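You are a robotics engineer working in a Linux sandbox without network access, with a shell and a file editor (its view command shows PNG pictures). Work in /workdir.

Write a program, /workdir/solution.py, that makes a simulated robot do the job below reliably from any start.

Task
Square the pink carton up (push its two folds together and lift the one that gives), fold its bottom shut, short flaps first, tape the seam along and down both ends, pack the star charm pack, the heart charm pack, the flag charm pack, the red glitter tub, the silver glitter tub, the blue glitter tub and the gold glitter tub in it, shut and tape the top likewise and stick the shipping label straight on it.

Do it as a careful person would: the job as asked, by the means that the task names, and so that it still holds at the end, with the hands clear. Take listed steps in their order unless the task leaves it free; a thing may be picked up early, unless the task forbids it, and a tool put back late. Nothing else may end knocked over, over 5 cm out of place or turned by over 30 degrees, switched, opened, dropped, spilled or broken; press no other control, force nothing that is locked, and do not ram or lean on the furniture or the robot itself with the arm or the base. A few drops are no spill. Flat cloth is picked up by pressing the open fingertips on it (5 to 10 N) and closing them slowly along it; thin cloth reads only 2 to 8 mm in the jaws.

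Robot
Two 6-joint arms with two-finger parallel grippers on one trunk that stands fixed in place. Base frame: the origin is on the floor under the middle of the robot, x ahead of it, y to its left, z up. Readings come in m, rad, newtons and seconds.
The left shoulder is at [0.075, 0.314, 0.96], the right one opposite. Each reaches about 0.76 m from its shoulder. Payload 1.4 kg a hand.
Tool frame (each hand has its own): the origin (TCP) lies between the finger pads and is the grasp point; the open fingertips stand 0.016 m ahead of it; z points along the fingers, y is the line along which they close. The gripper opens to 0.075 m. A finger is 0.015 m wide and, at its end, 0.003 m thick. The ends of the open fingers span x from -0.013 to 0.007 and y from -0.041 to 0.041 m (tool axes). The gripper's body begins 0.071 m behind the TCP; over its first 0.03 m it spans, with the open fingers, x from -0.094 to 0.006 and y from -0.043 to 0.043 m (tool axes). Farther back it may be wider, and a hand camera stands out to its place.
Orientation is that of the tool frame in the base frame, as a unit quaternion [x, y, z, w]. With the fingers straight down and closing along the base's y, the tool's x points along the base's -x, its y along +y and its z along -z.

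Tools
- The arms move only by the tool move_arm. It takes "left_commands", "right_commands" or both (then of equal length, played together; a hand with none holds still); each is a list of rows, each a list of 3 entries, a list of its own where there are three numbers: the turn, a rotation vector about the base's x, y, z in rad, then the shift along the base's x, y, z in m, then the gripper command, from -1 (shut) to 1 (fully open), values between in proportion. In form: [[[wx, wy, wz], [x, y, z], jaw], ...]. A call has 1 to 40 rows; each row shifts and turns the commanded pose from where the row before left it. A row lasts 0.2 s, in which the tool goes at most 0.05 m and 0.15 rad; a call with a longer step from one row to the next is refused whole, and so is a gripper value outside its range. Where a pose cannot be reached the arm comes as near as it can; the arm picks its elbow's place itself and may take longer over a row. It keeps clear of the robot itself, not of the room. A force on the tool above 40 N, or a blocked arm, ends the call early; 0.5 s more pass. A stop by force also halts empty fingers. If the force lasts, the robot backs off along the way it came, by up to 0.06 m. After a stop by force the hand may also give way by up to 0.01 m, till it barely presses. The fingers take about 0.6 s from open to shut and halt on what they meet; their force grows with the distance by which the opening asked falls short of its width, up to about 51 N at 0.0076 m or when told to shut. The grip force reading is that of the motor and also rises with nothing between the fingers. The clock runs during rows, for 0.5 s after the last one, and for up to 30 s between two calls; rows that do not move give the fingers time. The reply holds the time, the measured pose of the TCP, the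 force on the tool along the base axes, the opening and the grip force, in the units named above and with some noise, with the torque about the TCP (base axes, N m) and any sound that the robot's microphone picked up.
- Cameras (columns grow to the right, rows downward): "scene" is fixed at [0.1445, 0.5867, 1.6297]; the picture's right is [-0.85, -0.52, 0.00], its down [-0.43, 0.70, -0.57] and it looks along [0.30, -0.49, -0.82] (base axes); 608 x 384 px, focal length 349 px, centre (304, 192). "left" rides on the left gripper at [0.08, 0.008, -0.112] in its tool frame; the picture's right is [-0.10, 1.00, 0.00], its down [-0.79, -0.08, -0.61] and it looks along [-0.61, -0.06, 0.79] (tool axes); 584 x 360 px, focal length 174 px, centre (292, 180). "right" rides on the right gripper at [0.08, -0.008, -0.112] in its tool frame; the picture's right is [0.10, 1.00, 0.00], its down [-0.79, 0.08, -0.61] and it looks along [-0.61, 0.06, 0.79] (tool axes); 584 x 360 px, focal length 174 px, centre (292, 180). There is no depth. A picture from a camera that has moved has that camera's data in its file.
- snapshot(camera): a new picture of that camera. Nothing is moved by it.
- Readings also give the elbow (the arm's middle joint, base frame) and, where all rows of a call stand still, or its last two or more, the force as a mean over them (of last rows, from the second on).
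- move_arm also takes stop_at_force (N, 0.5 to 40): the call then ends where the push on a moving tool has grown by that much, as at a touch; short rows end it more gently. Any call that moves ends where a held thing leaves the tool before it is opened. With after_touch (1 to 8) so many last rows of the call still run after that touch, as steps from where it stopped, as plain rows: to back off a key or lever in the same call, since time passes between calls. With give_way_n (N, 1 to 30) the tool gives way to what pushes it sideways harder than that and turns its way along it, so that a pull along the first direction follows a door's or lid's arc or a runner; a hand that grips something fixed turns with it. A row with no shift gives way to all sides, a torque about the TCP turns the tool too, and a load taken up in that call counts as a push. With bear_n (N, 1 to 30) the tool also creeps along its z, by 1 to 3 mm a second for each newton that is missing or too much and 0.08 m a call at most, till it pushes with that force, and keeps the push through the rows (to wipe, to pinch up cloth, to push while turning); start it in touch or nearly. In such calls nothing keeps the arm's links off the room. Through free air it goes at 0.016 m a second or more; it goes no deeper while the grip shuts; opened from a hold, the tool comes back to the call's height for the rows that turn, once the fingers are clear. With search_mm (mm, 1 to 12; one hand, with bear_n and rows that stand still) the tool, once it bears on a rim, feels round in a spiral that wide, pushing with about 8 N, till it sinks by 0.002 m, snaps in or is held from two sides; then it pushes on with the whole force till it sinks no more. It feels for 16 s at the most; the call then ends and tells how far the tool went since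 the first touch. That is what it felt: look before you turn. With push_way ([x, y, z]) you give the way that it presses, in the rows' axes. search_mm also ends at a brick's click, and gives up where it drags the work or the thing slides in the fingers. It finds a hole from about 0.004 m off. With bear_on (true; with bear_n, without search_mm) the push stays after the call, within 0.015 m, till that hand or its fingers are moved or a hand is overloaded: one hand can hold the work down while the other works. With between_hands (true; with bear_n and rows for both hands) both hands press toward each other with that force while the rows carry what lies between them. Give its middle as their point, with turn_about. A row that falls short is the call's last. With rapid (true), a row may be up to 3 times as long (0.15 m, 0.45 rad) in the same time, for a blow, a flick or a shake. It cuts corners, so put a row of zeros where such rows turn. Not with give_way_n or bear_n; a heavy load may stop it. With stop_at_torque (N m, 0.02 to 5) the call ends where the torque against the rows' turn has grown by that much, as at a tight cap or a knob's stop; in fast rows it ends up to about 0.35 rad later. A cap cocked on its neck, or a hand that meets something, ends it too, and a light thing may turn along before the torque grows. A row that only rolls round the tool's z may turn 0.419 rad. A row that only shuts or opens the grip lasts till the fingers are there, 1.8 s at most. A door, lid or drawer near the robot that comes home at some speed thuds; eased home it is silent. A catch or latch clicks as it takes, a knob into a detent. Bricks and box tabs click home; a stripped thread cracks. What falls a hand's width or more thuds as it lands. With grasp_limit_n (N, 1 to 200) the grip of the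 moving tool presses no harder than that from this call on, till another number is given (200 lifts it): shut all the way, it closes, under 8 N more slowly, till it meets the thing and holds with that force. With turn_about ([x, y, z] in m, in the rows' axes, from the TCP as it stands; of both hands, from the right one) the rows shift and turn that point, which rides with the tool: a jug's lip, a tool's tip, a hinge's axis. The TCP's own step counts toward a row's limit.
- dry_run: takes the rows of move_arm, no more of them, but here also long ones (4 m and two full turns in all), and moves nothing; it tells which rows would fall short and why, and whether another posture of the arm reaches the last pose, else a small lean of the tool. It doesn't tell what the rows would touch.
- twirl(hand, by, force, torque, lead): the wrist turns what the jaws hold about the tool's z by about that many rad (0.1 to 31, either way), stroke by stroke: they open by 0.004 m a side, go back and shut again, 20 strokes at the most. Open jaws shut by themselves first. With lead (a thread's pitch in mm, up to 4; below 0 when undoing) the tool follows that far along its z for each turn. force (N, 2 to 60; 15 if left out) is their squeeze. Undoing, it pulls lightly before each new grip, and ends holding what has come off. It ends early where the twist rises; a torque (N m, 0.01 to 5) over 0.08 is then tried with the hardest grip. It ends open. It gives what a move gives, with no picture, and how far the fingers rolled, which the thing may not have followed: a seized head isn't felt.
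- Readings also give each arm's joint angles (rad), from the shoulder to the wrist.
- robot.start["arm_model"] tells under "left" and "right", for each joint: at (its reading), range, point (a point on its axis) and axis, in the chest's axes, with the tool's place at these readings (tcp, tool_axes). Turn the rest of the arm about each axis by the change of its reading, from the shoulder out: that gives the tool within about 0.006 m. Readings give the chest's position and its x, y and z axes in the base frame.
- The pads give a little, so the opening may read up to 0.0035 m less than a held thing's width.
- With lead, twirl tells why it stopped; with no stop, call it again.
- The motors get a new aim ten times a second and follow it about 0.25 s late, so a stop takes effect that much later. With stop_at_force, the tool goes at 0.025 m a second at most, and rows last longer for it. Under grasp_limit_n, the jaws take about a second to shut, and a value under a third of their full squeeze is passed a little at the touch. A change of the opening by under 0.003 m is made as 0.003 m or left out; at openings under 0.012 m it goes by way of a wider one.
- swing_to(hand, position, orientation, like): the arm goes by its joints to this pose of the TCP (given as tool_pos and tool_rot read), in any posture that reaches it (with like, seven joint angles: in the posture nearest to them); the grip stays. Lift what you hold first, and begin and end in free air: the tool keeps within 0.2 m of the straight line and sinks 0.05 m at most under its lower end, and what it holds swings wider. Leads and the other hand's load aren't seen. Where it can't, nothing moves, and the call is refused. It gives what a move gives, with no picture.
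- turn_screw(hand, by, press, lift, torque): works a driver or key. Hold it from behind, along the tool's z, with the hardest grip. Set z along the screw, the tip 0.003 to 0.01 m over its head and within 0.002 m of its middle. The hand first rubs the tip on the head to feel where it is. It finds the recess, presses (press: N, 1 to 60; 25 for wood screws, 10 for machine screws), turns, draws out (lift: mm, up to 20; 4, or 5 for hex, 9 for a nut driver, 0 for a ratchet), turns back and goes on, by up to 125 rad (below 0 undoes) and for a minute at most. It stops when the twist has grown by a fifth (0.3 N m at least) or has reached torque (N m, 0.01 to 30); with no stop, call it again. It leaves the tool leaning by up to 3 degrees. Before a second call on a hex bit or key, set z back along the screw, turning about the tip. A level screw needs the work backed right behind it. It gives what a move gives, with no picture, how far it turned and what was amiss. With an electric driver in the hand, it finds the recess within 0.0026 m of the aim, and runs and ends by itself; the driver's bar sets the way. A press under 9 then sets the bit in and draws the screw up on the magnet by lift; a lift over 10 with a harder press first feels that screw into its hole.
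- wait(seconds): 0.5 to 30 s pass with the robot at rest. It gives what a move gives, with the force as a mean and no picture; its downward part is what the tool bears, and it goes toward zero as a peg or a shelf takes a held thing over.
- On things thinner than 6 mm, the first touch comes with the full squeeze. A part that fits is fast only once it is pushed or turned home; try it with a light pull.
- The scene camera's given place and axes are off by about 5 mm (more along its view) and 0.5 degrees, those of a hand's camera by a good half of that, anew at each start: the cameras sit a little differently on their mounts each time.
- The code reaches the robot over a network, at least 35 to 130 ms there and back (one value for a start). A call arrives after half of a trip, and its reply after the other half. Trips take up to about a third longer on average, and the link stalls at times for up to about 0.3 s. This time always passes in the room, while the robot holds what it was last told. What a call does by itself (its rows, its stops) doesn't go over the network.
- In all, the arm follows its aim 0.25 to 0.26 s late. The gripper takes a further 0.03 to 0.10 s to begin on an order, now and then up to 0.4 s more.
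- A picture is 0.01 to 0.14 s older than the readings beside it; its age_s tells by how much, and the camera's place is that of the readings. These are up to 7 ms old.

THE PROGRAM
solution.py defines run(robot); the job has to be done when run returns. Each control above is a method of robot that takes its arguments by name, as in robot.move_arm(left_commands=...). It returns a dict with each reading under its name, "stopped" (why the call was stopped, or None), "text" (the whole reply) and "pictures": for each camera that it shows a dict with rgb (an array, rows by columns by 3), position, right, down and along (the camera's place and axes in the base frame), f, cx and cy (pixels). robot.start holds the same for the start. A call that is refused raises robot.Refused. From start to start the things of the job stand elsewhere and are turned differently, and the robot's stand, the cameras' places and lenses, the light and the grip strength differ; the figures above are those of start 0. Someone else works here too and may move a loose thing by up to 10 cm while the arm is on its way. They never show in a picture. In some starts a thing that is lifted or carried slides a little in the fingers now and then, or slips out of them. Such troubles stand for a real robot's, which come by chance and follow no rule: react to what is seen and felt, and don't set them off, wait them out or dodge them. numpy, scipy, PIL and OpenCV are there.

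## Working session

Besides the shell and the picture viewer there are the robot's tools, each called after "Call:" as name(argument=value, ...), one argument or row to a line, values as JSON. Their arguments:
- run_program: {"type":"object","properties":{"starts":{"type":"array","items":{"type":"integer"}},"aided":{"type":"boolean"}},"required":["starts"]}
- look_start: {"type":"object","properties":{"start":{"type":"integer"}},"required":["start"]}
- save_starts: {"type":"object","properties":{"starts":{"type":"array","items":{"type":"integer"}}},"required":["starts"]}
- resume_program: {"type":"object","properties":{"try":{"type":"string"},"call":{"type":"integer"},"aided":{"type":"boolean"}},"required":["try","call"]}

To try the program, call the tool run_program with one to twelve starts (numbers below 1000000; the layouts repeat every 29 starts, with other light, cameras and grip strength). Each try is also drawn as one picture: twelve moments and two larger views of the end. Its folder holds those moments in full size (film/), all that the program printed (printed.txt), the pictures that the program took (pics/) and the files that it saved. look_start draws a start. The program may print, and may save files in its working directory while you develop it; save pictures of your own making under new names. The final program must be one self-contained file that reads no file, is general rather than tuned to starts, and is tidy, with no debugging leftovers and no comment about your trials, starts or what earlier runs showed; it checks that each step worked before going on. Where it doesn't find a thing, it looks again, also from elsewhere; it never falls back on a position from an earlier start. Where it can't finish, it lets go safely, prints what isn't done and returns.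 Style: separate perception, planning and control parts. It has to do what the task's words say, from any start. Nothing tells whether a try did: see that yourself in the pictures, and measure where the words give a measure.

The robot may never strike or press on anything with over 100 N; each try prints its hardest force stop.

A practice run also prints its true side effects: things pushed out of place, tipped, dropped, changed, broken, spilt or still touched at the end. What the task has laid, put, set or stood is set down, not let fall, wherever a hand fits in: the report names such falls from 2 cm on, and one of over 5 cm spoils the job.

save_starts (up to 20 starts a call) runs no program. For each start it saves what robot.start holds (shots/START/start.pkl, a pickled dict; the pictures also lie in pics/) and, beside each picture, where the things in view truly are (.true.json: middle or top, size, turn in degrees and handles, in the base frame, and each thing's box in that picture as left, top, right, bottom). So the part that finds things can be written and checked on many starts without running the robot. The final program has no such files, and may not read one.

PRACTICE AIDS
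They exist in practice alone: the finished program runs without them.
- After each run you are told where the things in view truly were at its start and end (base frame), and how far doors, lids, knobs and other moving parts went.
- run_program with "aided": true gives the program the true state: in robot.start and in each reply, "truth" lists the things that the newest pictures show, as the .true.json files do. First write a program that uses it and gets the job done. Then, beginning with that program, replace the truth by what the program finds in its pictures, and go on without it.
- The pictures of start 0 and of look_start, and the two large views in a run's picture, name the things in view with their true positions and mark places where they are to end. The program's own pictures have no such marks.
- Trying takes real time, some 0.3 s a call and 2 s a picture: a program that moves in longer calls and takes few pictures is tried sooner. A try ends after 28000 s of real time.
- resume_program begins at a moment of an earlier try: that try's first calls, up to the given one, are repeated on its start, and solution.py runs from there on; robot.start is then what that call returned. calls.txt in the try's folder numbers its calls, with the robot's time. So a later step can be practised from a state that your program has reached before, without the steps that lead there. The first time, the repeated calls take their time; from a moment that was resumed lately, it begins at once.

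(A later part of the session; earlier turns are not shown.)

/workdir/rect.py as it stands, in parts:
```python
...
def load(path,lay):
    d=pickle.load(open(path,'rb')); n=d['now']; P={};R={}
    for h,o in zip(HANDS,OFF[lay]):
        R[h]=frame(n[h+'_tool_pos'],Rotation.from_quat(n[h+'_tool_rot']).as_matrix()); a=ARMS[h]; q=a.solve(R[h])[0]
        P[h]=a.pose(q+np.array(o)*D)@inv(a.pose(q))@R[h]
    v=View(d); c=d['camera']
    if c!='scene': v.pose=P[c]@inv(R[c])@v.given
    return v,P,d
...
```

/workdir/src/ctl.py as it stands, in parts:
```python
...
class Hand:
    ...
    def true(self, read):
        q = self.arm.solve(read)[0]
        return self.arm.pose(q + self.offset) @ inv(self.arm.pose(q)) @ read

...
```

```bash
cd /workdir; cat src/kin.py; cat src/ctl.py
```

```text
import numpy as np
from scipy.spatial.transform import Rotation

HANDS = ("left", "right")
SIDE = {"left": 1.0, "right": -1.0}
X, Y, Z = np.eye(3)
DOWN = np.diag([-1.0, 1.0, -1.0])
TABLE = 0.74


def vec(*values):
    return np.array(values, float)


def unit(v):
    return np.asarray(v, float) / np.linalg.norm(v)


def rot(axis, angle):
    return Rotation.from_rotvec(np.asarray(axis, float) * angle).as_matrix()


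def rotvec(R):
    return Rotation.from_matrix(R).as_rotvec()


def wrap(angle, period=2 * np.pi):
    return (angle + period / 2) % period - period / 2


def frame(p=(0, 0, 0), R=None):
    T = np.eye(4)
    T[:3, 3] = p
    if R is not None:
        T[:3, :3] = R
    return T


def inv(T):
    return frame(-T[:3, :3].T @ T[:3, 3], T[:3, :3].T)


def apply(T, points):
    return np.asarray(points, float) @ T[:3, :3].T + T[:3, 3]


def shifted(T, shift):
    return frame(T[:3, 3] + shift, T[:3, :3])


def axes(z, x=None, y=None):
    """The orientation with its z exactly and its x or y as nearly as given."""
    z = unit(z)
    if x is None:
        x = np.cross(y, z)
    x = unit(np.asarray(x, float) - np.dot(x, z) * z)
    return np.column_stack([x, np.cross(z, x), z])


def blend(A, B, s):
    turn = rotvec(B[:3, :3] @ A[:3, :3].T)
    return frame(A[:3, 3] + s * (B[:3, 3] - A[:3, 3]), rot(turn, s) @ A[:3, :3])


def gap(A, B):
    """Distance and angle between two poses."""
    return np.linalg.norm(B[:3, 3] - A[:3, 3]), np.linalg.norm(rotvec(B[:3, :3] @ A[:3, :3].T))


class Arm:
    """Closed-form kinematics of one arm; joint values as the robot reads them, without the fixed third."""

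    LOW = vec(-2.583, -1.536, 0.035, -1.536, 0.035, -2.059)
    HIGH = vec(3.019, 2.059, 3.054, 1.536, 3.107, 2.059)
    UPPER, FORE, FORE_TILT = 0.264, np.hypot(0.245, 0.06), np.arctan2(0.06, 0.245)
    WRIST, TCP = 0.074, vec(0.044, 0.0, 0.1663)
    STIFFNESS = vec(320, 320, 320, 16, 14, 10.5)
    EFFORT = vec(7, 7, 7, 2.2, 1.8, 0.8)
    AHEAD = np.array([[0.0, 0, 1], [0, 1, 0], [-1, 0, 0]])

    def __init__(self, hand):
        self.sign = -SIDE[hand]
        self.base = vec(0.06, 0.3 * SIDE[hand], 0.96)

    def links(self, q):
        """Shoulder, elbow, wrist pitch and wrist centre points, and the tool's pose."""
        R = rot(Z, self.sign * q[0])
        shoulder = self.base + R @ (0.02 * X)
        R = R @ rot(Y, q[1])
        elbow = shoulder + R @ (self.UPPER * Z)
        R = R @ rot(Y, q[2] - np.pi / 2)
        pitch = elbow + R @ vec(0.245, 0, 0.06)
        R = R @ rot(Y, q[3])
        centre = pitch + R @ (self.WRIST * X)
        R = R @ rot(Z, -self.sign * (q[4] - np.pi / 2)) @ rot(X, self.sign * q[5]) @ self.AHEAD
        return shoulder, elbow, pitch, centre, frame(centre + R @ self.TCP, R)

    def pose(self, q):
        return self.links(q)[-1]

    def jacobian(self, q):
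        T, columns = self.pose(q), []
        for step in 1e-5 * np.eye(6):
            U = self.pose(q + step)
            columns.append(np.r_[U[:3, 3] - T[:3, 3], rotvec(U[:3, :3] @ T[:3, :3].T)])
        return np.array(columns).T / 1e-5

    def solve(self, T):
        """Joint values for a pose and the least room (rad) they have to their ends; negative if out of reach."""
        R = T[:3, :3]
        w = T[:3, 3] - R @ self.TCP - self.base
        heading = np.arctan2(w[1], w[0])
        M = rot(Z, -heading) @ R @ self.AHEAD.T
        pitch = np.arctan2(-M[2, 0], M[0, 0])
        yaw = np.arcsin(np.clip(M[1, 0], -1, 1))
        roll = np.arctan2(-M[1, 2], M[1, 1])
        if pitch < -np.pi / 2:
            pitch += 2 * np.pi
        r = np.hypot(w[0], w[1]) - 0.02 - self.WRIST * np.cos(pitch)
        h = w[2] + self.WRIST * np.sin(pitch)
        span = np.hypot(r, h)
        cosine = (span ** 2 - self.UPPER ** 2 - self.FORE ** 2) / (2 * self.UPPER * self.FORE)
        bend = np.arccos(np.clip(cosine, -1, 1))
        q2 = np.arctan2(r, h) - np.arctan2(self.FORE * np.sin(bend), self.UPPER + self.FORE * np.cos(bend))
        q3 = bend + self.FORE_TILT
        q = vec(self.sign * heading, q2, q3, pitch - q2 - q3 + np.pi / 2,
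                np.pi / 2 - self.sign * yaw, self.sign * roll)
        room = min((q - self.LOW).min(), (self.HIGH - q).min(), bend - 0.1)
        return q, (room if cosine < 1 else -0.1 - (cosine - 1))


ARMS = {hand: Arm(hand) for hand in HANDS}
import re
from kin import *

TIP = vec(0.0, 0.0, 0.016)
NO_PUSH = np.zeros(3)


class Hand:
    """What one hand is told to do: its true pose, its jaw and the force it is to exert."""

    def __init__(self, name):
        self.name, self.arm = name, ARMS[name]
        self.offset, self.trim = np.zeros(6), np.zeros(6)
        self.point, self.weight, self.balance = TIP, 0.0, TIP
        self.aim = self.sent = self.jaw = self.lapsed = None
        self.push = NO_PUSH

    def true(self, read):
        q = self.arm.solve(read)[0]
        return self.arm.pose(q + self.offset) @ inv(self.arm.pose(q)) @ read

    def command(self, T, push):
        """The pose to send so that the soft, offset joints come to T while bearing the load and the push."""
        q = self.arm.solve(T)[0]
        change = self.trim - self.offset
        if self.weight or push.any():
            R = T[:3, :3]
            torque = np.cross(R @ self.point, push) + np.cross(R @ self.balance, self.weight * Z)
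            change = change + self.arm.jacobian(q).T @ np.r_[push + self.weight * Z, torque] / Arm.STIFFNESS
        return self.arm.pose(q + change) @ inv(self.arm.pose(q)) @ T

    def steps(self, rows):
        """The rows of move_arm that lead through the given absolute rows."""
        steps, self.lapsed = [], None
        for sent, self.jaw, self.aim, self.push in rows:
            distance, angle = gap(self.sent, sent)
            sent = blend(self.sent, sent, 1 / max(1, distance / 0.0499, angle / 0.1499))
            steps.append([rotvec(sent[:3, :3] @ self.sent[:3, :3].T).tolist(),
                          (sent[:3, 3] - self.sent[:3, 3]).tolist(), float(self.jaw)])
            self.sent = sent
        return steps

    def room(self, T, push=NO_PUSH):
        return min(self.arm.solve(T)[1] + 0.05, self.arm.solve(self.command(T, push))[1])


class Rig:
    """The two arms, moved by absolute poses."""

    def __init__(self, robot):
        self.robot = robot
        self.now = robot.start
        self.hands = {name: Hand(name) for name in HANDS}
        for name, hand in self.hands.items():
            hand.aim = hand.sent = self.read_pose(name)
            hand.jaw = jaw_for(self.width(name))

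    def read_pose(self, name):
        return frame(self.now[name + "_tool_pos"], Rotation.from_quat(self.now[name + "_tool_rot"]).as_matrix())

    def pose(self, name):
        return self.hands[name].true(self.read_pose(name))

    def aim(self, name):
        return self.hands[name].aim

    def set_offsets(self, name, offset):
        hand = self.hands[name]
        hand.offset = offset
        hand.aim = hand.true(hand.sent)

    def joints(self, name):
        return np.delete(np.array(self.now[name + "_joint angles"], float), 2)

    def width(self, name):
        return self.now[name + "_width"]

    def force(self, name):
        return np.array(self.now.get(name + "_mean force", self.now[name + "_contact_force"]), float)

    def states(self, name, legs):
        """The (pose, jaw, push) after each leg; a leg is a pose, a jaw value, a push or a tuple of these."""
        hand = self.hands[name]
        states = [(hand.aim, hand.jaw, hand.push)]
        for leg in legs if isinstance(legs, list) else [legs]:
            parts = {np.ndim(part): part for part in (leg if isinstance(leg, tuple) else [leg])}
            pose, jaw, push = states[-1]
            states.append((parts.get(2, pose), parts.get(0, jaw), parts.get(1, NO_PUSH if 2 in parts else push)))
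        return states

    def rows(self, plans, speed, turn):
        """Rows (sent pose, jaw, aim, push) for plans with equally many legs, which the hands run in step."""
        rows = {name: [] for name in plans}
        sent = {name: self.hands[name].sent for name in plans}
        for index in range(1, len(next(iter(plans.values())))):
            count, extra = 1, {}
            for name, states in plans.items():
                hand, (A, _, a), (B, _, b) = self.hands[name], states[index - 1], states[index]
                extra[name] = inv(hand.command(A, a)) @ sent[name]
                fine = [sent[name]] + [hand.command(blend(A, B, s), a + s * (b - a)) for s in (1 / 3, 2 / 3, 1)]
                distance, angle = 3 * np.max(list(map(gap, fine, fine[1:])), 0)
                count = max(count, distance / 0.046, angle / 0.138, *(vec(*gap(A, B)) / vec(speed, turn) / 0.2))
            count = int(np.ceil(count - 1e-6))
            for name, states in plans.items():
                (A, _, a), (B, jaw, b) = states[index - 1], states[index]
                for s in np.arange(1, count + 1) / count:
                    T, push = blend(A, B, s), a + s * (b - a)
                    sent[name] = self.hands[name].command(T, push) @ blend(extra[name], np.eye(4), s)
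                    rows[name].append((sent[name], jaw, T, push))
        return rows

    def move(self, speed=0.23, turn=0.69, hold=0, **arguments):
        """Runs the legs given for "left" and "right"; False if the robot ended them early."""
        plans = {name: self.states(name, arguments.pop(name)) for name in HANDS if name in arguments}
        if len({len(states) for states in plans.values()}) == 1:
            rows = self.rows(plans, speed, turn)
        else:
            rows = {name: self.rows({name: states}, speed, turn)[name] for name, states in plans.items()}
        count = max(map(len, rows.values())) + hold
        return self.play({name: r + r[-1:] * (count - len(r)) for name, r in rows.items()}, **arguments)

    def play(self, rows, **options):
        count, first = len(next(iter(rows.values()))), 0
        while first < count:
            for name, hand in self.hands.items():
                if name not in rows and hand.lapsed is not None:
                    rows[name], hand.lapsed = [hand.lapsed] * count, None
            commands = {name + "_commands": self.hands[name].steps(rows[name][first:first + 40]) for name in rows}
            self.now = self.robot.move_arm(**commands, **options)
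            why = self.now["stopped"] or ("out of reach" if any("out of reach" in key for key in self.now) else "")
            if not why:
                first += 40
                continue
            carry_on = "left the tool" in why and not any(hand.weight for hand in self.hands.values())
            for name, hand in self.hands.items():
                if name not in rows:
                    hand.lapsed = (hand.sent, hand.jaw, hand.aim, hand.push)
                elif not carry_on:
                    hand.aim, hand.push = self.pose(name), NO_PUSH
                hand.sent = self.read_pose(name)
            if not carry_on:
                return False
            row = re.search(r"row (\d+)", why)
            first = min(first + (int(row[1]) - 1 if row else 39), count - 1)
        return True

    def correct(self, name, gain=0.8):
        """Leans the command against what the joints lag behind, up to a bounded effort."""
        hand = self.hands[name]
        lag = hand.arm.solve(hand.aim)[0] - hand.arm.solve(self.pose(name))[0]
        hand.trim = np.clip(hand.trim + gain * lag, -Arm.EFFORT / Arm.STIFFNESS, Arm.EFFORT / Arm.STIFFNESS)

    def track(self, speed=0.08, **paths):
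        """Follows paths leg by leg and corrects the lag after each, so that the soft arms hold them under load."""
        for legs in zip(*paths.values()):
            if not self.move(speed=speed, **dict(zip(paths, legs))):
                return False
            for name in paths:
                self.correct(name)
        return True

    def relax(self, *names):
        for name in names or HANDS:
            self.hands[name].trim = np.zeros(6)

    def sweep(self, name, goal, start=None):
        """Poses from the commanded one to a goal along a straight line in joint space."""
        arm = ARMS[name]
        start = self.aim(name) if start is None else start
        a, b = arm.solve(start)[0], arm.solve(goal)[0]
        fine = [arm.pose(a + (b - a) * s) for s in np.linspace(0, 1, 13)]
        steps = max(1, int(np.ceil(12 * max(max(d / 0.041, r / 0.123) for d, r in map(gap, fine, fine[1:])))))
        return [arm.pose(a + (b - a) * (i + 1) / steps) for i in range(steps - 1)] + [goal]

    def wait(self, seconds):
        self.now = self.robot.wait(seconds=seconds)

    def look(self, camera):
        self.shot = self.robot.snapshot(camera=camera)
        return self.shot["pictures"][camera]


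def jaw_for(opening):
    return float(np.clip(opening / 0.0375 - 1, -1, 1))
```

```bash
cd /workdir; cat src/dev.py; cat src/exp2.py; cat solution.py
```

```text
import pickle, time, os
from ctl import *
np.set_printoptions(precision=4, suppress=True, linewidth=200)
D=np.pi/180
OFF={10:([-0.45,1.9,-1.9,2.7,-0.55,0.45],[0.1,0.55,-1.05,0.9,0.8,-2.8]),6:([-0.8,2.9,-2.15,3.2,-0.6,1.2],[-1.0,1.6,-2.4,3.0,-2.9,-0.8])}
TRACE=[]
def startno(): return int(os.getcwd().split('start')[-1].split('_')[0])
class Dev(Rig):
    n=0
    def __init__(self, robot):
        super().__init__(robot)
        self.truth={}; self.note(robot.start); self.resumed=None
        k=startno()%29
        if k in OFF:
            for h,o in zip(HANDS,OFF[k]): self.set_offsets(h,np.array(o)*D)
        if robot.start['time']>0.5:
            import glob
            for f in sorted(glob.glob(f'/workdir/runs/*_start{startno()}*/trace.pkl')):
                for r in pickle.load(open(f,'rb')):
                    if 'hands' in r and abs(r['t']-robot.start['time'])<0.35 and all(np.linalg.norm(r[h]['read'][:3,3]-self.read_pose(h)[:3,3])<0.002 for h in HANDS): self.resumed=r
            if self.resumed: self.hands=self.resumed['hands']; [h.__dict__.update({**Hand(n).__dict__,**h.__dict__}) for n,h in self.hands.items()]; self.truth={**self.resumed['known'],**self.truth}; self.memo=self.resumed['memo']
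            print('resumed',bool(self.resumed))
        if not self.resumed: self.memo={}
    def note(self, reply):
        for t in reply.get('truth') or []: self.truth[t['name']]=t
    def look(self, camera, tag=''):
        p=super().look(camera); self.note(self.shot); Dev.n+=1
        d=dict(p); d.update(camera=camera,tag=tag,truth=self.shot.get('truth'),now={k:v for k,v in self.now.items() if k not in('pictures','truth','text')})
        pickle.dump(d,open(f's{Dev.n:03d}_{camera}_{tag}.pkl','wb'))
        self.now=dict(self.now,truth=self.shot.get('truth'))
        return p
    def play(self,rows,**o):
        for h,r in rows.items():
            for sent,*_ in r:
                q,room=ARMS[h].solve(sent)
                if room<0: print('UNREACHABLE',h,sent[:3,3].round(3),q.round(2),round(room,2)); break
        ok=super().play(rows,**o); self.note(self.now)
        if not ok: print('STOP',str(self.now['stopped'])[:90],[(k[:12],v[:90]) for k,v in self.now.items() if 'out of reach' in k])
        ex={k:v for k,v in self.now.items() if not k.startswith(('left','right','chest','time','text','truth','pictures','stopped','stops so far'))}
        if ex: print('    ',str(ex)[:200])
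        import copy
        TRACE.append(dict(t=self.now['time'],ok=ok,hands=copy.deepcopy(self.hands),known=dict(self.truth),memo=copy.deepcopy(self.memo),**{h:dict(read=self.read_pose(h),T=self.pose(h),F=self.force(h),w=self.width(h)) for h in HANDS}))
        return ok
    def st(self):
        o=[]
        for t in self.now.get('truth') or []:
            k=t['name']
            if k=='pink carton': o.append(f"C{t['centre']} y{t['yaw']:.0f} t{t['tilt']}")
            elif 'carton' in k and 'now' in t and abs(t['now'])>0.7: o.append(''.join(w[0] for w in k.split()[2:])+f"={t['now']:.0f}")
        return ' '.join(sorted(o))
    def log(self,tag,hands=HANDS):
        s=f"[{self.now['time']:.1f}] {tag:6s}"
        I=lambda v:','.join(str(int(round(x))) for x in v)
        for h in hands:
            P=self.pose(h);A=self.aim(h)
            s+=f" {h[0]}({I(P[:3,3]*1e3)}) e({I((P[:3,3]-A[:3,3])*1e3)}) F({I(self.force(h))})"
            H=self.hands[h]; q=H.arm.solve(self.read_pose(h))[0]; tau=Arm.STIFFNESS*(H.arm.solve(H.sent)[0]-q)
            J=H.arm.jacobian(q); J=J[:3]+np.cross(J[3:].T,P[:3,:3]@H.point).T; w=1/vec(1,1.5,1,.3,.25,.2)
            s+=f" P({I(np.linalg.lstsq((J*w).T,tau*w,rcond=None)[0])})"
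        print(s,'|',self.st(),flush=True)
    def tell(self, word='carton'):
        for t in self.now.get('truth') or []:
            if word in t['name']: print('   T',t['name'].replace('pink carton',''),{k:v for k,v in t.items() if k in('centre','top','now','yaw','tilt')})
def tool(p,yaw=0,pitch=0,roll=0,spin=0):
    return frame(p,rot(Z,yaw*D)@rot(Y,-pitch*D)@rot(X,roll*D)@DOWN@rot(Z,spin*D))
def tip(p,at=(0,0),**k):
    return tool(p,**k)@frame([-at[0],-at[1],-0.016])
def eye(at,d,hand='left',**k):
    T=tool([0,0,0],**k); s=SIDE[hand]
    return shifted(T,np.asarray(at)-apply(T,vec(0.08,0.008*s,-0.112)+d*vec(-np.sin(15*D),0,np.cos(15*D))))
def pad():
    pickle.dump(TRACE,open('trace.pkl','wb'))
    print(' '*2600+'.')
ROLLER=vec(.1435,-.0525,0)
def gunpose(B,s,z,th):
    R=B[:3,:3]@rot(Y,th*D)@rot(X,90*D)
    return frame(apply(B,[s,0,z])-R@ROLLER,R)
def take_gun(g,gam=15,at=-0.058):
    t=g.truth.get('blue tape gun') or dict(centre=[0.444,-0.576,0.769],yaw=10)
    G=frame(t['centre'],rot(Z,t['yaw']*D)); GT=tool([at,-.017,-.008],pitch=gam); T=G@GT
    g.move(right=[(shifted(T,[0,0,0.07]),1)]); g.move(right=T,speed=0.1,hold=1); g.move(right=-1,hold=4)
    GT=inv(G)@g.pose('right'); GT[1,3]=-0.017
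    h=g.hands['right']; h.weight=3.6; h.balance=apply(inv(GT),[0.03,0,0]); h.point=apply(inv(GT),ROLLER)
    g.memo['GT']=GT; g.memo['G']=G
    g.move(right=shifted(T,[0,0,0.14]),speed=0.15)
    return GT
from dev import *
LONG,SHORT=0.2237,0.1517
class Box:
    def __init__(s,c,yaw,shear=0,rim=0.917): s.c,s.yaw,s.shear,s.rim=np.array(c[:2],float),yaw,shear,rim
    def but(s,**k): return Box(**{**dict(c=s.c,yaw=s.yaw,shear=s.shear,rim=s.rim),**k})
    def frame(s): return frame([*s.c,s.rim],rot(Z,s.yaw*D))
    def flap(s,side,a=0):
        ex=rot(Z,s.yaw*D)@X; ey=rot(Z,(s.yaw+s.shear)*D)@Y; c=vec(*s.c,s.rim)
        p,n={'left':(c+ey*SHORT/2,np.cross(Z,ex)),'right':(c-ey*SHORT/2,-np.cross(Z,ex)),'far':(c+ex*LONG/2-0.004*Z,np.cross(ey,Z)),'near':(c-ex*LONG/2-0.004*Z,-np.cross(ey,Z))}[side]
        return frame(p,axes(Z,y=n)@rot(X,a*D))
def true_box(g):
    T=g.truth; f=T['pink carton']; yaw=wrap(f['yaw'],180)
    a=[T[k]['now'] for k in ('pink carton right wall','pink carton left wall') if k in T]
    seen={t['name']:t for t in g.now.get('truth') or []}
    a=[t['now'] for k,t in seen.items() if k.endswith(('right wall','left wall'))]+[180-t['now'] for k,t in seen.items() if k.endswith('back wall')] or a
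    sh=a[0]-90; ey=rot(Z,(yaw+sh)*D)@Y
    return Box(np.array(f['centre'])-ey*SHORT/2,yaw,sh,f['centre'][2]+0.051)
def grip_pose(F,hand,s=0.055,t=0,al=25):
    e=F[:3,0]*np.sign(F[0,0]); z=-F[:3,2]*np.cos(al*D)+e*np.sin(al*D)
    return frame(F[:3,3]+s*F[:3,2]+t*e,axes(z,y=F[:3,1]*SIDE[hand]))
CORNERS=np.array([[x,y,0.016] for x in (-0.008,0.007) for y in (-0.003,0.003)]+[[0.007,0,-0.05],[-0.05,0,-0.029]])
def press(F,R,s,t,out=0.0):
    """closed fingertip on the outer face of a flap"""
    w=F[:3,1]; low=min(w@R@(c-TIP) for c in CORNERS[:4])
    return frame(F[:3,3]+s*F[:3,2]+t*F[:3,0]*np.sign(F[1,0])+(0.002+out-low)*w,R)@frame(-TIP)
def stroke(g,b,side,a0,a1,t,pitch,roll,s=0.058,F=4):
    R=tool([0,0,0],yaw=b.yaw,pitch=pitch,roll=roll)[:3,:3]
    P=lambda a,s=s,out=0: press(b.flap(side,a),R,s,t,out)
    A=P(a0,s,0.025)
    g.move(right=[(frame([*g.aim('right')[:2,3],max(g.aim('right')[2,3],b.rim+0.1)],g.aim('right')[:3,:3]),-1),frame([*A[:2,3],b.rim+0.1],R),A],speed=0.2)
    an=np.linspace(a0,a1,7); f=lambda a: -b.flap(side,a)[:3,1]*F*np.clip((a-a0+10)/40,0,1)
    L=g.aim('left')
    for seg in (an[:4],an[4:]):
        g.move(right=[(P(a),f(a)) for a in seg],left=[(L,-f(a)*[1,1,0]) for a in seg],speed=0.06); g.look('scene'); g.log(f'{side}{seg[-1]:.0f}')
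    g.move(right=[P(a,s,0.004) for a in np.linspace(a1,max(a1-70,20),3)]+[P(max(a1-70,20),s+0.01,0.02)],left=[L],speed=0.12); g.look('right'); g.log('back')
def ramp_pose(b,side,a,R,ell,t=0,out=0,width=0.075):
    F=b.flap(side,a); u,w=F[:3,2],F[:3,1]; n=b.flap(side)[:3,1]; e=F[:3,0]*np.sign(F[0,0])
    E=F[:3,3]+width*u+0.002*w+t*e
    r=R@vec(-np.sin(43*D),0,-np.cos(43*D))
    if r@w<0: r=r/np.linalg.norm(r-(r@e)*e); c=E-ell*r
    else: c=E-ell*u
    c=c+max(0,-0.015*(R[:,0]@w))*w+out*w
    return frame(c,R)@frame([0.008,0,-0.016])
def ramp_fold(g,b,side,top,pitch=14,t=0.01,a0=0,hand='right',lean=20):
    n=b.flap(side)[:3,1]; e=np.cross(n,Z); e*=np.sign(e[0])
    R=lambda a: axes(-Z+e*np.tan(pitch*D)+n*np.tan(np.interp(a,[80,115],[lean,0])*D),x=n-0.25*e*(n[1]>0))
    P=lambda a,out=0: ramp_pose(b,side,a,R(a),np.interp(a,[0,63,90,140],[0.010,0.012,0.008,0.006]),t,out)
    A=shifted(P(a0),0.012*Z+0.004*n)
    g.move(**{hand:[-1]+g.sweep(hand,shifted(A,0.015*Z))+[A]}); g.log('ready',[hand]); g.correct(hand)
    an=[a for a in (15,30,45,60,70,80,90,100,110,120,128) if a0<=a<top]+[top]
    for a in an:
        g.track(**{hand:[P(a)]})
        if a in (60,80,100,120,top): g.look('left'); g.log(f'{side}{a:.0f}',[hand])
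    g.relax(); g.move(**{hand:[P(top-25,0.002),P(top-55,0.006),shifted(P(top-55,0.006),0.06*Z)]},speed=0.12); g.look('left'); g.log('back',[hand])
def box_near(g,yaw):
    b=true_box(g); f=g.truth['pink carton']; b.yaw=wrap(f['yaw']+180-yaw,360)+yaw
    b.c=(np.array(f['centre'])-rot(Z,(b.yaw+b.shear)*D)@Y*SHORT/2)[:2]; return b
def press2(F,R,s,t,out=0.0):
    w=F[:3,1]; low=min(w@R@(c-TIP) for c in CORNERS[:4]); e=F[:3,0]*np.sign(F[0,0])
    return frame(F[:3,3]+s*F[:3,2]+t*e+(0.002+out-low)*w,R)@frame(-TIP)
def overbend(g,b,start,top=140,lean=(33,25),side=(28,12),t=(0.025,0.01),s=0.062):
    P={}
    for h,name,l,sd,tt in zip(HANDS,('near','far'),lean,side,t):
        n=b.flap(name)[:3,1]; e=np.cross(n,Z); e*=np.sign(e[0]); R=axes(-Z-n*np.tan(l*D)+e*np.tan(sd*D),x=n-0.3*e*(h=='left'))
        P[h]=lambda a,out=0,name=name,R=R,tt=tt: press2(b.flap(name,a),R,s,tt,out)
    g.move(**{h:[-1]+g.sweep(h,shifted(P[h](a0,0.015),0.025*Z))+[P[h](a0,0.012)] for h,a0 in zip(HANDS,start)}); g.log('ready')
    for h in HANDS: g.correct(h)
    for a in [a for a in (45,60,75,90,105,120,132) if min(start)<a<top]+[top]:
        g.track(**{h:[P[h](max(a,a0+5))] for h,a0 in zip(HANDS,start)})
        if a in (60,90,120,top): g.look('scene'); g.log(f'at{a}')
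    g.relax(); g.move(**{h:[P[h](top-25,0.002),P[h](top-60,0.006),P[h](top-90,0.02)] for h in HANDS},speed=0.12); g.look('left'); g.look('right'); g.look('scene'); g.log('back')
def turn_box(g,b,goal,a=-18):
    G=lambda x,s=0.055: grip_pose(x.flap('right',a),'right',s=s,al=12)
    g.move(left=g.sweep('left',eye([0.42,-0.15,0.88],0.46,yaw=-60,pitch=55)))
    g.move(right=g.sweep('right',G(b,0.11))+[0.3]); g.move(right=G(b),speed=0.1); g.move(right=-1,hold=3); g.log('grip',['right'])
    mid=lambda k: b.but(c=b.c+k*(goal.c-b.c),yaw=b.yaw+k*(goal.yaw-b.yaw),rim=b.rim+0.002)
    g.move(right=[G(mid(k)) for k in (0,.25,.5,.75,1)],turn=0.45,speed=0.1); g.correct('right'); g.move(right=G(goal),hold=1); g.log('turned',['right']); g.relax()
    g.move(right=[0.3,G(goal,0.1)]); g.look('left'); g.log('free',['right'])
def shut_long(g,b,tl=-0.04,tr=0.04):
    R={'left':tool([0,0,0],yaw=b.yaw-55,pitch=40)[:3,:3],'right':tool([0,0,0],yaw=b.yaw,pitch=18,roll=28)[:3,:3]}
    P=lambda h,a,out=0,s=0.06: press2(b.flap(h,a),R[h],s,tl if h=='left' else tr,out)
    a0={'left':0,'right':-18}
    g.move(**{h:[-1]+g.sweep(h,P(h,a0[h],0.03,0.095))+[P(h,a0[h],0.012)] for h in HANDS}); g.log('ready')
    for h in HANDS: g.correct(h)
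    for a in (0,20,40,55,70,82,91):
        g.track(**{h:[P(h,a)] for h in HANDS})
        if a in (20,55,82,91): g.look('scene'); g.log(f'at{a}')
    g.look('left'); g.look('right')
    H=b.frame()@tip([tl,0,0.002],at=(0.003,0),yaw=-55,pitch=40)
    g.move(left=(shifted(H,0.003*Z),jaw_for(0.066)),hold=2); g.move(left=(H,-5*Z)); g.log('hold')
    g.relax('right'); g.move(right=[P('right',90,0.05)]); g.look('left'); g.look('right'); g.look('scene'); g.log('alone')
    g.memo['b']=b
import sys; sys.path.insert(0,'/workdir/src')
from exp2 import *
def run(robot):
    g=Dev(robot); g.look('left'); b=box_near(g,-90); goal=Box([0.42,-0.14],0,b.shear)
    g.move(right=frame([0.4,-0.27,1.03],tool([0,0,0],pitch=25)[:3,:3]))
    turn_box(g,b,goal)
    b=goal if 'fake' in os.getcwd() else box_near(g,0); print(vars(b))
    shut_long(g,b)
    pad()
```

```bash
cd /workdir; cat src/exp.py | head -150; cat fake.py fk.py pr.sh
```

```text
from dev import *
def flat_frame(g):
    ins=g.truth['pink carton inside']; yaw=(ins['yaw']+90)
    return frame(ins['top'][:2]+[TABLE],rot(Z,yaw*D))@frame([0.045,0,0])
def square(g,xl=-0.02,top=145):
    C=flat_frame(g); ey=C[:3,1]; W=0.05
    L=lambda y,z: C@tip([xl,y,z],at=(0.007,-0.003),yaw=15,pitch=20,roll=-38)
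    def R(y,z,roll=35,yaw=12,pitch=25): return C@tip([xl,y,z],at=(-0.008,-W/2),yaw=yaw,pitch=pitch,roll=roll)
    g.move(left=g.sweep('left',L(0.122,0.07))+[-1],right=g.sweep('right',R(-0.274,0.09))+[jaw_for(W)]); g.look('right'); g.log('above')
    g.move(left=[L(0.12,0.02),L(0.12,-0.008)],right=[R(-0.274,0.025),R(-0.274,-0.003)],speed=0.1,hold=1); g.log('down')
    dl=(g.pose('left')-L(0.12,0.0037))[:3,3]; dr=(g.pose('right')-R(-0.274,0.008))[:3,3]; print(dl,dr)
    Lp=shifted(L(0.12,0.0037),dl)
    g.move(left=(Lp,-8*Z),right=[shifted(R(-0.25,0.008),Z*dr[2])],speed=0.05)
    g.move(left=(Lp,-8*Z-8*ey),right=(shifted(R(-0.25,0.008),Z*dr[2]),8*ey),speed=0.05,hold=1); g.log('touch')
    Lp=g.pose('left'); Rp=g.pose('right'); fold=apply(inv(C)@Rp,[-0.008,-W/2,0.016])[1:]; print('fold',fold)
    hinge=fold+0.152*vec(np.cos(2*D),-np.sin(2*D))
    def at(a):
        c=hinge+0.152*vec(-np.cos(a*D),np.sin(a*D)); k=np.clip((a-25)/50,0,1)
        roll=np.interp(a,[20,60,90,145],[35,45,45,20]); r=roll*D
        z=vec(np.sin(r),-np.cos(r)); y=vec(np.cos(r),np.sin(r))
        depth=k*W/2/np.tan(max(a,90)/2*D); side=np.interp(a,[60,90],[0,W/2])
        p=c+depth*z-side*y
        diag=unit(hinge+[0.22,0]-c); F=np.interp(a,[12,30,60,100,110],[20,10,4,4,6])
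        d=vec(0,*diag) if a<=100 else unit(vec(0,0.3,-1))
        return R(*p,roll=roll,yaw=12*(1-k),pitch=25-10*k),C[:3,:3]@d*F
    g.move(left=(Lp,-10*Z-20*ey),right=at(2),speed=0.05); g.log('push')
    for seg in ((7,12),(20,30),(45,60),(75,90),(100,)):
        g.move(left=[(Lp,-8*Z-ey*np.dot(at(a)[1],ey)) for a in seg],right=[at(a) for a in seg],speed=0.1); g.log('a%d'%seg[-1])
    g.look('scene')
    g.move(right=at(108)); g.log('a108')
    g.move(left=[shifted(Lp,ey*0.012+0.012*Z),shifted(Lp,ey*0.09+0.08*Z)]); g.log('free'); g.look('left')
    for seg in ((120,130),(top,)):
        g.move(right=[at(a) for a in seg],speed=0.1); g.log('a%d'%seg[-1])
    g.look('scene')
    g.move(right=[at(120),at(100)[0],shifted(at(90)[0],0.03*Z-0.03*ey)],speed=0.15); g.log('rel')
    g.wait(2); g.look('left'); g.log('rest'); g.tell()
def tube_frame(g):
    ins=g.truth['pink carton inside']; yaw=(ins['yaw']+90)
    return frame(ins['top'][:2]+[TABLE],rot(Z,yaw*D))@frame([0.045,0,0])
def stand_up(g,place,phi=0,be=50,al=15):
    C=tube_frame(g); top=g.truth['pink carton back wall']['centre']; y=apply(inv(C),top)[1]
    H=C@frame([-0.052,y,0.155])                      # hinge of the upper flap
    HT=frame([-0.055,0,0],axes(rot(Z,al*D)@X,y=-Z))              # tool in the flap's frame
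    F=H@frame(R=rot(Y,be*D)); T=F@HT
    edge=apply(H,[-0.075,0,0]); z=T[:3,2]; n=-T[:3,1]
    T0=frame(edge+0.012*z+0.022*n,T[:3,:3])
    g.move(right=g.sweep('right',shifted(T0,-0.06*z))+[1]); g.look('right'); g.log('pre')
    g.move(right=[T0],speed=0.1); g.log('in')
    g.move(right=[(shifted(T,0.008*z),0.0)],speed=0.05); g.move(right=-1,hold=3); g.log('grip'); print(g.width('right')); g.look('scene')
    T=g.aim('right'); F=T@inv(HT)
    B=frame([*place,TABLE],rot(Z,phi*D))
    E=lambda t,dy,dz: B@frame([0,-0.0765+dy,0.181+dz],rot(Z,-90*D)@rot(Y,t*D))@HT
    g.move(right=[shifted(T,0.1*Z)],speed=0.12); g.log('up'); g.wait(1); g.look('right'); g.log('up')
    M=blend(shifted(T,0.1*Z),E(100,0.02,0.06),0.5)
    g.move(right=[shifted(M,0.02*Z),E(105,0.03,0.05)],turn=0.5); g.log('turned'); g.wait(1); g.look('scene'); g.look('right'); g.log('turned')
    g.move(right=[E(105,0.0,0.004),E(90,0,0.003)],speed=0.04,hold=1); g.look('scene'); g.log('set')
    g.move(right=[0.0,shifted(E(90,0,0.003),0.04*Z)],hold=2); g.look('scene'); g.log('let go'); g.tell()
    g.memo['B']=B
def flap(p,n,a,s=0,t=0,out=0):
    """point on a flap with hinge middle p and outward normal n; returns point, along-flap, outer normal"""
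    u=np.cos(a*D)*Z-np.sin(a*D)*n; w=np.cos(a*D)*n+np.sin(a*D)*Z
    return p+s*u+out*w+t*np.cross(Z,n),u,w
def walls(g):
    c={k:np.array(g.truth[f'pink carton {k} wall' if k!='front' else 'pink carton']['centre']) for k in ('front','back','left','right')}
    ex=unit((c['left']-c['right'])*[1,1,0]); ey=unit((c['front']-c['back'])*[1,1,0])
    return dict(far=(c['left']+0.047*Z,np.cross(ey,Z)),near=(c['right']+0.047*Z,-np.cross(ey,Z)),left=(c['front']+0.051*Z,np.cross(Z,ex)),right=(c['back']+0.051*Z,-np.cross(Z,ex)))
def hold_flap(g,hand,p,n,a=-25,al=25,t=0):
    def P(a0,s,out=0):
        q,u,w=flap(p,n,a,s,t); e=np.cross(Z,n); e=e*np.sign(e[0])
        z=-u*np.cos(al*D)+e*np.sin(al*D)
        return frame(flap(p,n,a0,s,t,out)[0],axes(z,y=w*SIDE[hand]))
    g.move(**{hand:g.sweep(hand,shifted(P(0,0.12),0.02*n))+[0.6]}); g.move(**{hand:[P(0,0.055)]},speed=0.1)
    g.move(**{hand:[(P(a,0.055),-0.5),-1]},speed=0.05,hold=3); g.log('held'); print(g.width(hand))
def stand_up2(g,place,phi=-90,be=50):
    C=tube_frame(g); top=g.truth['pink carton back wall']['centre']; y=apply(inv(C),top)[1]
    H=C@frame([-0.052,y,0.155]); HT=frame([-0.055,0,0],axes(X,y=-Z))
    R=(H@frame(R=rot(Y,be*D))@HT)[:3,:3]; z=R[:,2]; n=-R[:,1]
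    edge=apply(H,[-0.075,0,0]); T0=frame(edge+0.018*z+0.02*n,R)
    g.move(right=g.sweep('right',shifted(T0,-0.06*z))+[1]); g.move(right=[T0],speed=0.1); g.log('in')
    T1=frame(edge+0.02*z+0.05*Z+0.012*X,R)
    g.move(right=[(blend(T0,T1,0.5),0.0),(T1,-1)],speed=0.04,hold=3); g.look('scene'); g.log('grip'); print(g.width('right'))
    B=frame([*place,TABLE],rot(Z,phi*D))
    E=lambda t,dy,dz: B@frame([0,-0.0765+dy,0.181+dz],rot(Z,-90*D)@rot(Y,t*D))@HT
    U=shifted(T1,0.1*Z); F=E(107,0.03,0.055)
    M=tool((U[:3,3]+F[:3,3])/2+[-0.03,0,0.04],pitch=30,roll=-10)
    g.move(right=[U],speed=0.12); g.move(right=[M]); g.look('scene'); g.log('mid'); g.move(right=[F]); g.look('scene'); g.log('turned')
    g.move(right=[E(105,0.0,0.008),E(90,0,0.007)],speed=0.04,hold=1); g.log('set')
    g.move(right=[0.2,shifted(E(90,0,0.007),0.05*Z)],hold=1); g.look('scene'); g.log('let go')
def press(p,n,a,s,t,R,out=0.0):
    q,u,w=flap(p,n,a,s,t,0.004+out)
    low=min(w@R@vec(x,y,0) for x in (-0.008,0.007) for y in (-0.003,0.003))
    return frame(q-low*w,R)@frame([0,0,-0.016])
def leaning(n,lean,side):
    e=np.cross(Z,n); e=e*np.sign(e[0])
    return axes(-Z-n*np.tan(lean*D)+e*np.tan(side*D),x=n)
def fold_pair(g,WL,WR,top,s=0.052,side=(25,15),t=(0.02,0.01)):
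    P={}
    for h,(p,n),sd,tt in zip(HANDS,(WL,WR),side,t):
        R=leaning(n,30,sd); tt*=np.sign(np.cross(Z,n)[0])
        P[h]=lambda a,s=s,out=0,p=p,n=n,R=R,tt=tt: press(p,n,a,s,tt,R,out)
    g.move(**{h:[-1]+g.sweep(h,P[h](0,0.11,0.035)) for h in HANDS}); g.move(**{h:P[h](0,s,0.02) for h in HANDS},speed=0.15); g.look('right'); g.look('left'); g.log('ready')
    a0=0
    for a1 in (45,90,top):
        if a1>a0: g.move(**{h:[P[h](a) for a in np.linspace(a0,a1,4)] for h in HANDS},speed=0.06); g.look('scene'); g.log(f'at{a1}')
        a0=a1
    return P
"""kinematic dry run: python3 fake.py START  (prints only warnings)"""
import sys,os,pickle,io,contextlib,importlib.util
sys.path.insert(0,'/workdir/src'); sys.path.insert(0,'/workdir')
from kin import *
from lay import layout
class Fake:
    class Refused(Exception): pass
    def __init__(s,n):
        s.start=pickle.load(open(f'/workdir/shots/{n%29}/start.pkl','rb'))
        s.truth=list(layout(n%29)[0].values()); s.start['truth']=s.truth
        s.now={k:v for k,v in s.start.items() if k!='pictures'}
        s.T={h:frame(s.now[h+'_tool_pos'],Rotation.from_quat(s.now[h+'_tool_rot']).as_matrix()) for h in HANDS}
    def move_arm(s,**k):
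        n=0
        for h in HANDS:
            rows=k.get(h+'_commands') or []; n=max(n,len(rows))
            for w,d,j in rows:
                assert np.linalg.norm(d)<=0.05*(3 if k.get('rapid') else 1) and np.linalg.norm(w)<=0.15*(3 if k.get('rapid') else 1),(w,d)
                s.T[h]=frame(s.T[h][:3,3]+d,rot(w,1)@s.T[h][:3,:3]); s.now[h+'_width']=(j+1)*0.0375
            s.now[h+'_tool_pos']=s.T[h][:3,3].tolist(); s.now[h+'_tool_rot']=Rotation.from_matrix(s.T[h][:3,:3]).as_quat().tolist()
            s.now[h+'_joint angles']=np.insert(ARMS[h].solve(s.T[h])[0],2,0).tolist()
        s.now['time']+=0.2*n+0.6; s.now['stopped']=None
        return dict(s.now)
    def wait(s,seconds): s.now['time']+=seconds; return dict(s.now)
    def snapshot(s,camera): return dict(pictures=s.start['pictures'],truth=s.truth)
for n in map(int,sys.argv[1:]):
    d=f'/tmp/fake/x_start{n}'; os.makedirs(d,exist_ok=True); os.chdir(d)
    sp=importlib.util.spec_from_file_location('sol','/workdir/solution.py'); m=importlib.util.module_from_spec(sp); sp.loader.exec_module(m)
    out=io.StringIO(); r=Fake(n)
    try:
        with contextlib.redirect_stdout(out): m.run(r)
    finally:
        L=out.getvalue().splitlines(); bad=[(l[:110],next((x[:22] for x in L[i:] if x.startswith('[')),'')) for i,l in enumerate(L) if l.startswith(('UNREACH','WARN'))]
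        print(n,'time %.0f'%r.now['time'],len(bad),'warnings'); [print('  ',*b) for b in bad[:6]]
"""dry run of a resumed program: python3 fk.py RUN_DIR TIME"""
import sys,os,pickle,io,contextlib,importlib.util
sys.path.insert(0,'/workdir/src'); sys.path.insert(0,'/workdir')
d,t=sys.argv[1],float(sys.argv[2]); sys.argv=sys.argv[:1]
from fake import *
import ctl
n=int(d.split('start')[-1].split('_')[0]); r=Fake(n)
rec=min(pickle.load(open(f'/workdir/runs/{d}/trace.pkl','rb')),key=lambda x:abs(x['t']-t))
r.truth=list(rec['known'].values()); r.start['truth']=r.truth; r.start['time']=r.now['time']=rec['t']
for h in HANDS:
    r.T[h]=rec['hands'][h].sent
    for s in (r.start,r.now):
        s[h+'_tool_pos']=rec[h]['read'][:3,3].tolist(); s[h+'_tool_rot']=Rotation.from_matrix(rec[h]['read'][:3,:3]).as_quat().tolist()
dd=f'/tmp/fake/x_start{n}'; os.makedirs(dd,exist_ok=True); os.chdir(dd)
sp=importlib.util.spec_from_file_location('sol','/workdir/solution.py'); m=importlib.util.module_from_spec(sp); sp.loader.exec_module(m)
out=io.StringIO()
try:
    with contextlib.redirect_stdout(out): m.run(r)
finally:
    L=out.getvalue().splitlines(); bad=[(l[:110],next((x[:22] for x in L[i:] if x.startswith('[')),'')) for i,l in enumerate(L) if l.startswith(('UNREACH','WARN'))]
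    print(L[0],'time %.0f'%r.now['time'],len(bad),'warnings'); [print('  ',*b) for b in bad[:8]]
#!/bin/bash
n=${1:-$(ls runs | tail -1 | cut -d_ -f1)}
for d in runs/${n}_*; do echo "## $d"; grep -v '^====' $d/printed.txt | cut -c1-${2:-220}; done
```

View /workdir/start0/pics/000_scene.png

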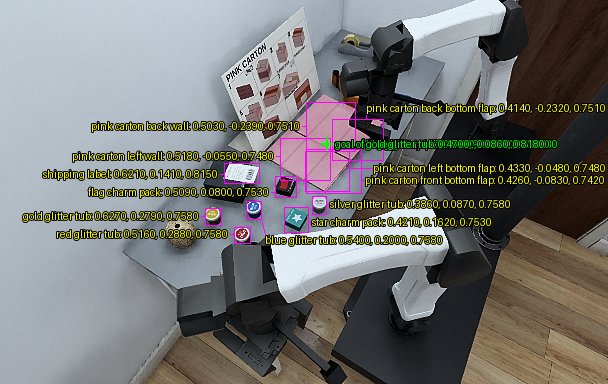

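```bash
cd /workdir; cat start0/pics/000_scene.json | head -50; ls shots/6 shots/6/pics; python3 -c "
import json
t=json.load(open('shots/6/pics/000_scene.true.json'))
for x in (t if isinstance(t,list) else t.get('things',t)): print(x)
"
```

```text
{"position": [0.1445, 0.5867, 1.6297], "right": [-0.8545, -0.5195, 0.0], "down": [-0.4273, 0.7028, -0.5688], "along": [0.2955, -0.486, -0.8225], "f": 348.9, "cx": 304.0, "cy": 192.0, "age_s": 0.092}shots/6:
pics
start.pkl

shots/6/pics:
000_left.json
000_left.png
000_left.true.json
000_right.json
000_right.png
000_right.true.json
000_scene.json
000_scene.png
000_scene.true.json
{'name': 'pink carton', 'centre': [0.425, -0.185, 0.742], 'size': [0.22, 0.101, 0.004], 'yaw': -90.0, 'tilt': 0, 'foot_top_z': [0.74, 0.743]}
{'name': 'star charm pack', 'centre': [0.478, 0.131, 0.753], 'size': [0.05, 0.05, 0.026], 'yaw': -69.0, 'tilt': 0, 'foot_top_z': [0.74, 0.766], 'box': [238, 224, 258, 240]}
{'name': 'pink carton inside', 'top': [0.38, -0.185, 0.818], 'size': [0.208, 0.138], 'yaw': -90.0}
{'name': 'heart charm pack', 'centre': [0.355, 0.06, 0.753], 'size': [0.05, 0.05, 0.026], 'yaw': -59.0, 'tilt': 0, 'foot_top_z': [0.74, 0.766], 'box': [281, 232, 297, 249]}
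{'name': 'flag charm pack', 'centre': [0.457, -0.022, 0.753], 'size': [0.05, 0.05, 0.026], 'yaw': -179.0, 'tilt': 0, 'foot_top_z': [0.74, 0.766], 'box': [274, 200, 293, 220]}
{'name': 'red glitter tub', 'centre': [0.265, -0.044, 0.758], 'size': [0.04, 0.04, 0.036], 'yaw': -135.0, 'tilt': 0, 'foot_top_z': [0.74, 0.776], 'box': [322, 229, 335, 244]}
{'name': 'silver glitter tub', 'centre': [0.473, 0.048, 0.758], 'size': [0.04, 0.04, 0.036], 'yaw': -3.0, 'tilt': 0, 'foot_top_z': [0.74, 0.776], 'box': [260, 211, 272, 226]}
{'name': 'blue glitter tub', 'centre': [0.278, 0.086, 0.758], 'size': [0.04, 0.04, 0.036], 'yaw': 88.0, 'tilt': 0, 'foot_top_z': [0.74, 0.776], 'box': [297, 251, 306, 267]}
{'name': 'gold glitter tub', 'centre': [0.552, 0.169, 0.758], 'size': [0.04, 0.04, 0.036], 'yaw': 70.0, 'tilt': 0, 'foot_top_z': [0.74, 0.776], 'box': [219, 220, 231, 235]}
{'name': 'shipping label', 'centre': [0.573, 0.07, 0.815], 'size': [0.06, 0.09, 0.0], 'yaw': -90.0, 'tilt': 0, 'foot_top_z': [0.814, 0.816], 'box': [225, 186, 256, 210]}
{'name': 'pink carton left bottom flap', 'centre': [0.34, -0.15, 0.748], 'handles': [[0.31, -0.174, 0.749]], 'moves': 'turns', 'axis': [0.0, -1.0, 0.03], 'pivot': [0.378, -0.15, 0.748], 'now': 0.0, 'shut_open': [90.0, 0.0], 'box': [311, 190, 353, 227]}
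{'name': 'pink carton front bottom flap', 'centre': [0.336, -0.185, 0.742], 'handles': [[0.306, -0.149, 0.742]], 'moves': 'turns', 'axis': [0.0, 1.0, 0.0], 'pivot': [0.374, -0.185, 0.742], 'now': 0.0, 'shut_open': [90.0, 0.0], 'box': [312, 190, 366, 228]}
{'name': 'pink carton left wall', 'centre': [0.425, -0.15, 0.748], 'moves': 'turns', 'axis': [-1.0, 0.0, 0.0], 'pivot': [0.425, -0.225, 0.749], 'now': 2.0, 'shut_open': [90.0, 0.0], 'box': [291, 175, 337, 215]}
{'name': 'pink carton back bottom flap', 'centre': [0.336, -0.335, 0.751], 'handles': [[0.306, -0.371, 0.751]], 'moves': 'turns', 'axis': [0.0, -1.0, 0.0], 'pivot': [0.374, -0.335, 0.751], 'now': 0.0, 'shut_open': [90.0, 0.0], 'box': [339, 157, 391, 201]}
{'name': 'pink carton left top flap', 'centre': [0.51, -0.15, 0.748], 'handles': [[0.54, -0.15, 0.748]], 'moves': 'turns', 'axis': [0.0, 1.0, -0.03], 'pivot': [0.472, -0.15, 0.748], 'now': 0.0, 'shut_open': [90.0, 0.0], 'box': [276, 165, 317, 199]}
{'name': 'pink carton back wall', 'centre': [0.425, -0.335, 0.751], 'moves': 'turns', 'axis': [-1.0, 0.0, 0.0], 'pivot': [0.425, -0.445, 0.749], 'now': 178.0, 'shut_open': [90.0, 0.0], 'box': [318, 145, 375, 190]}
```

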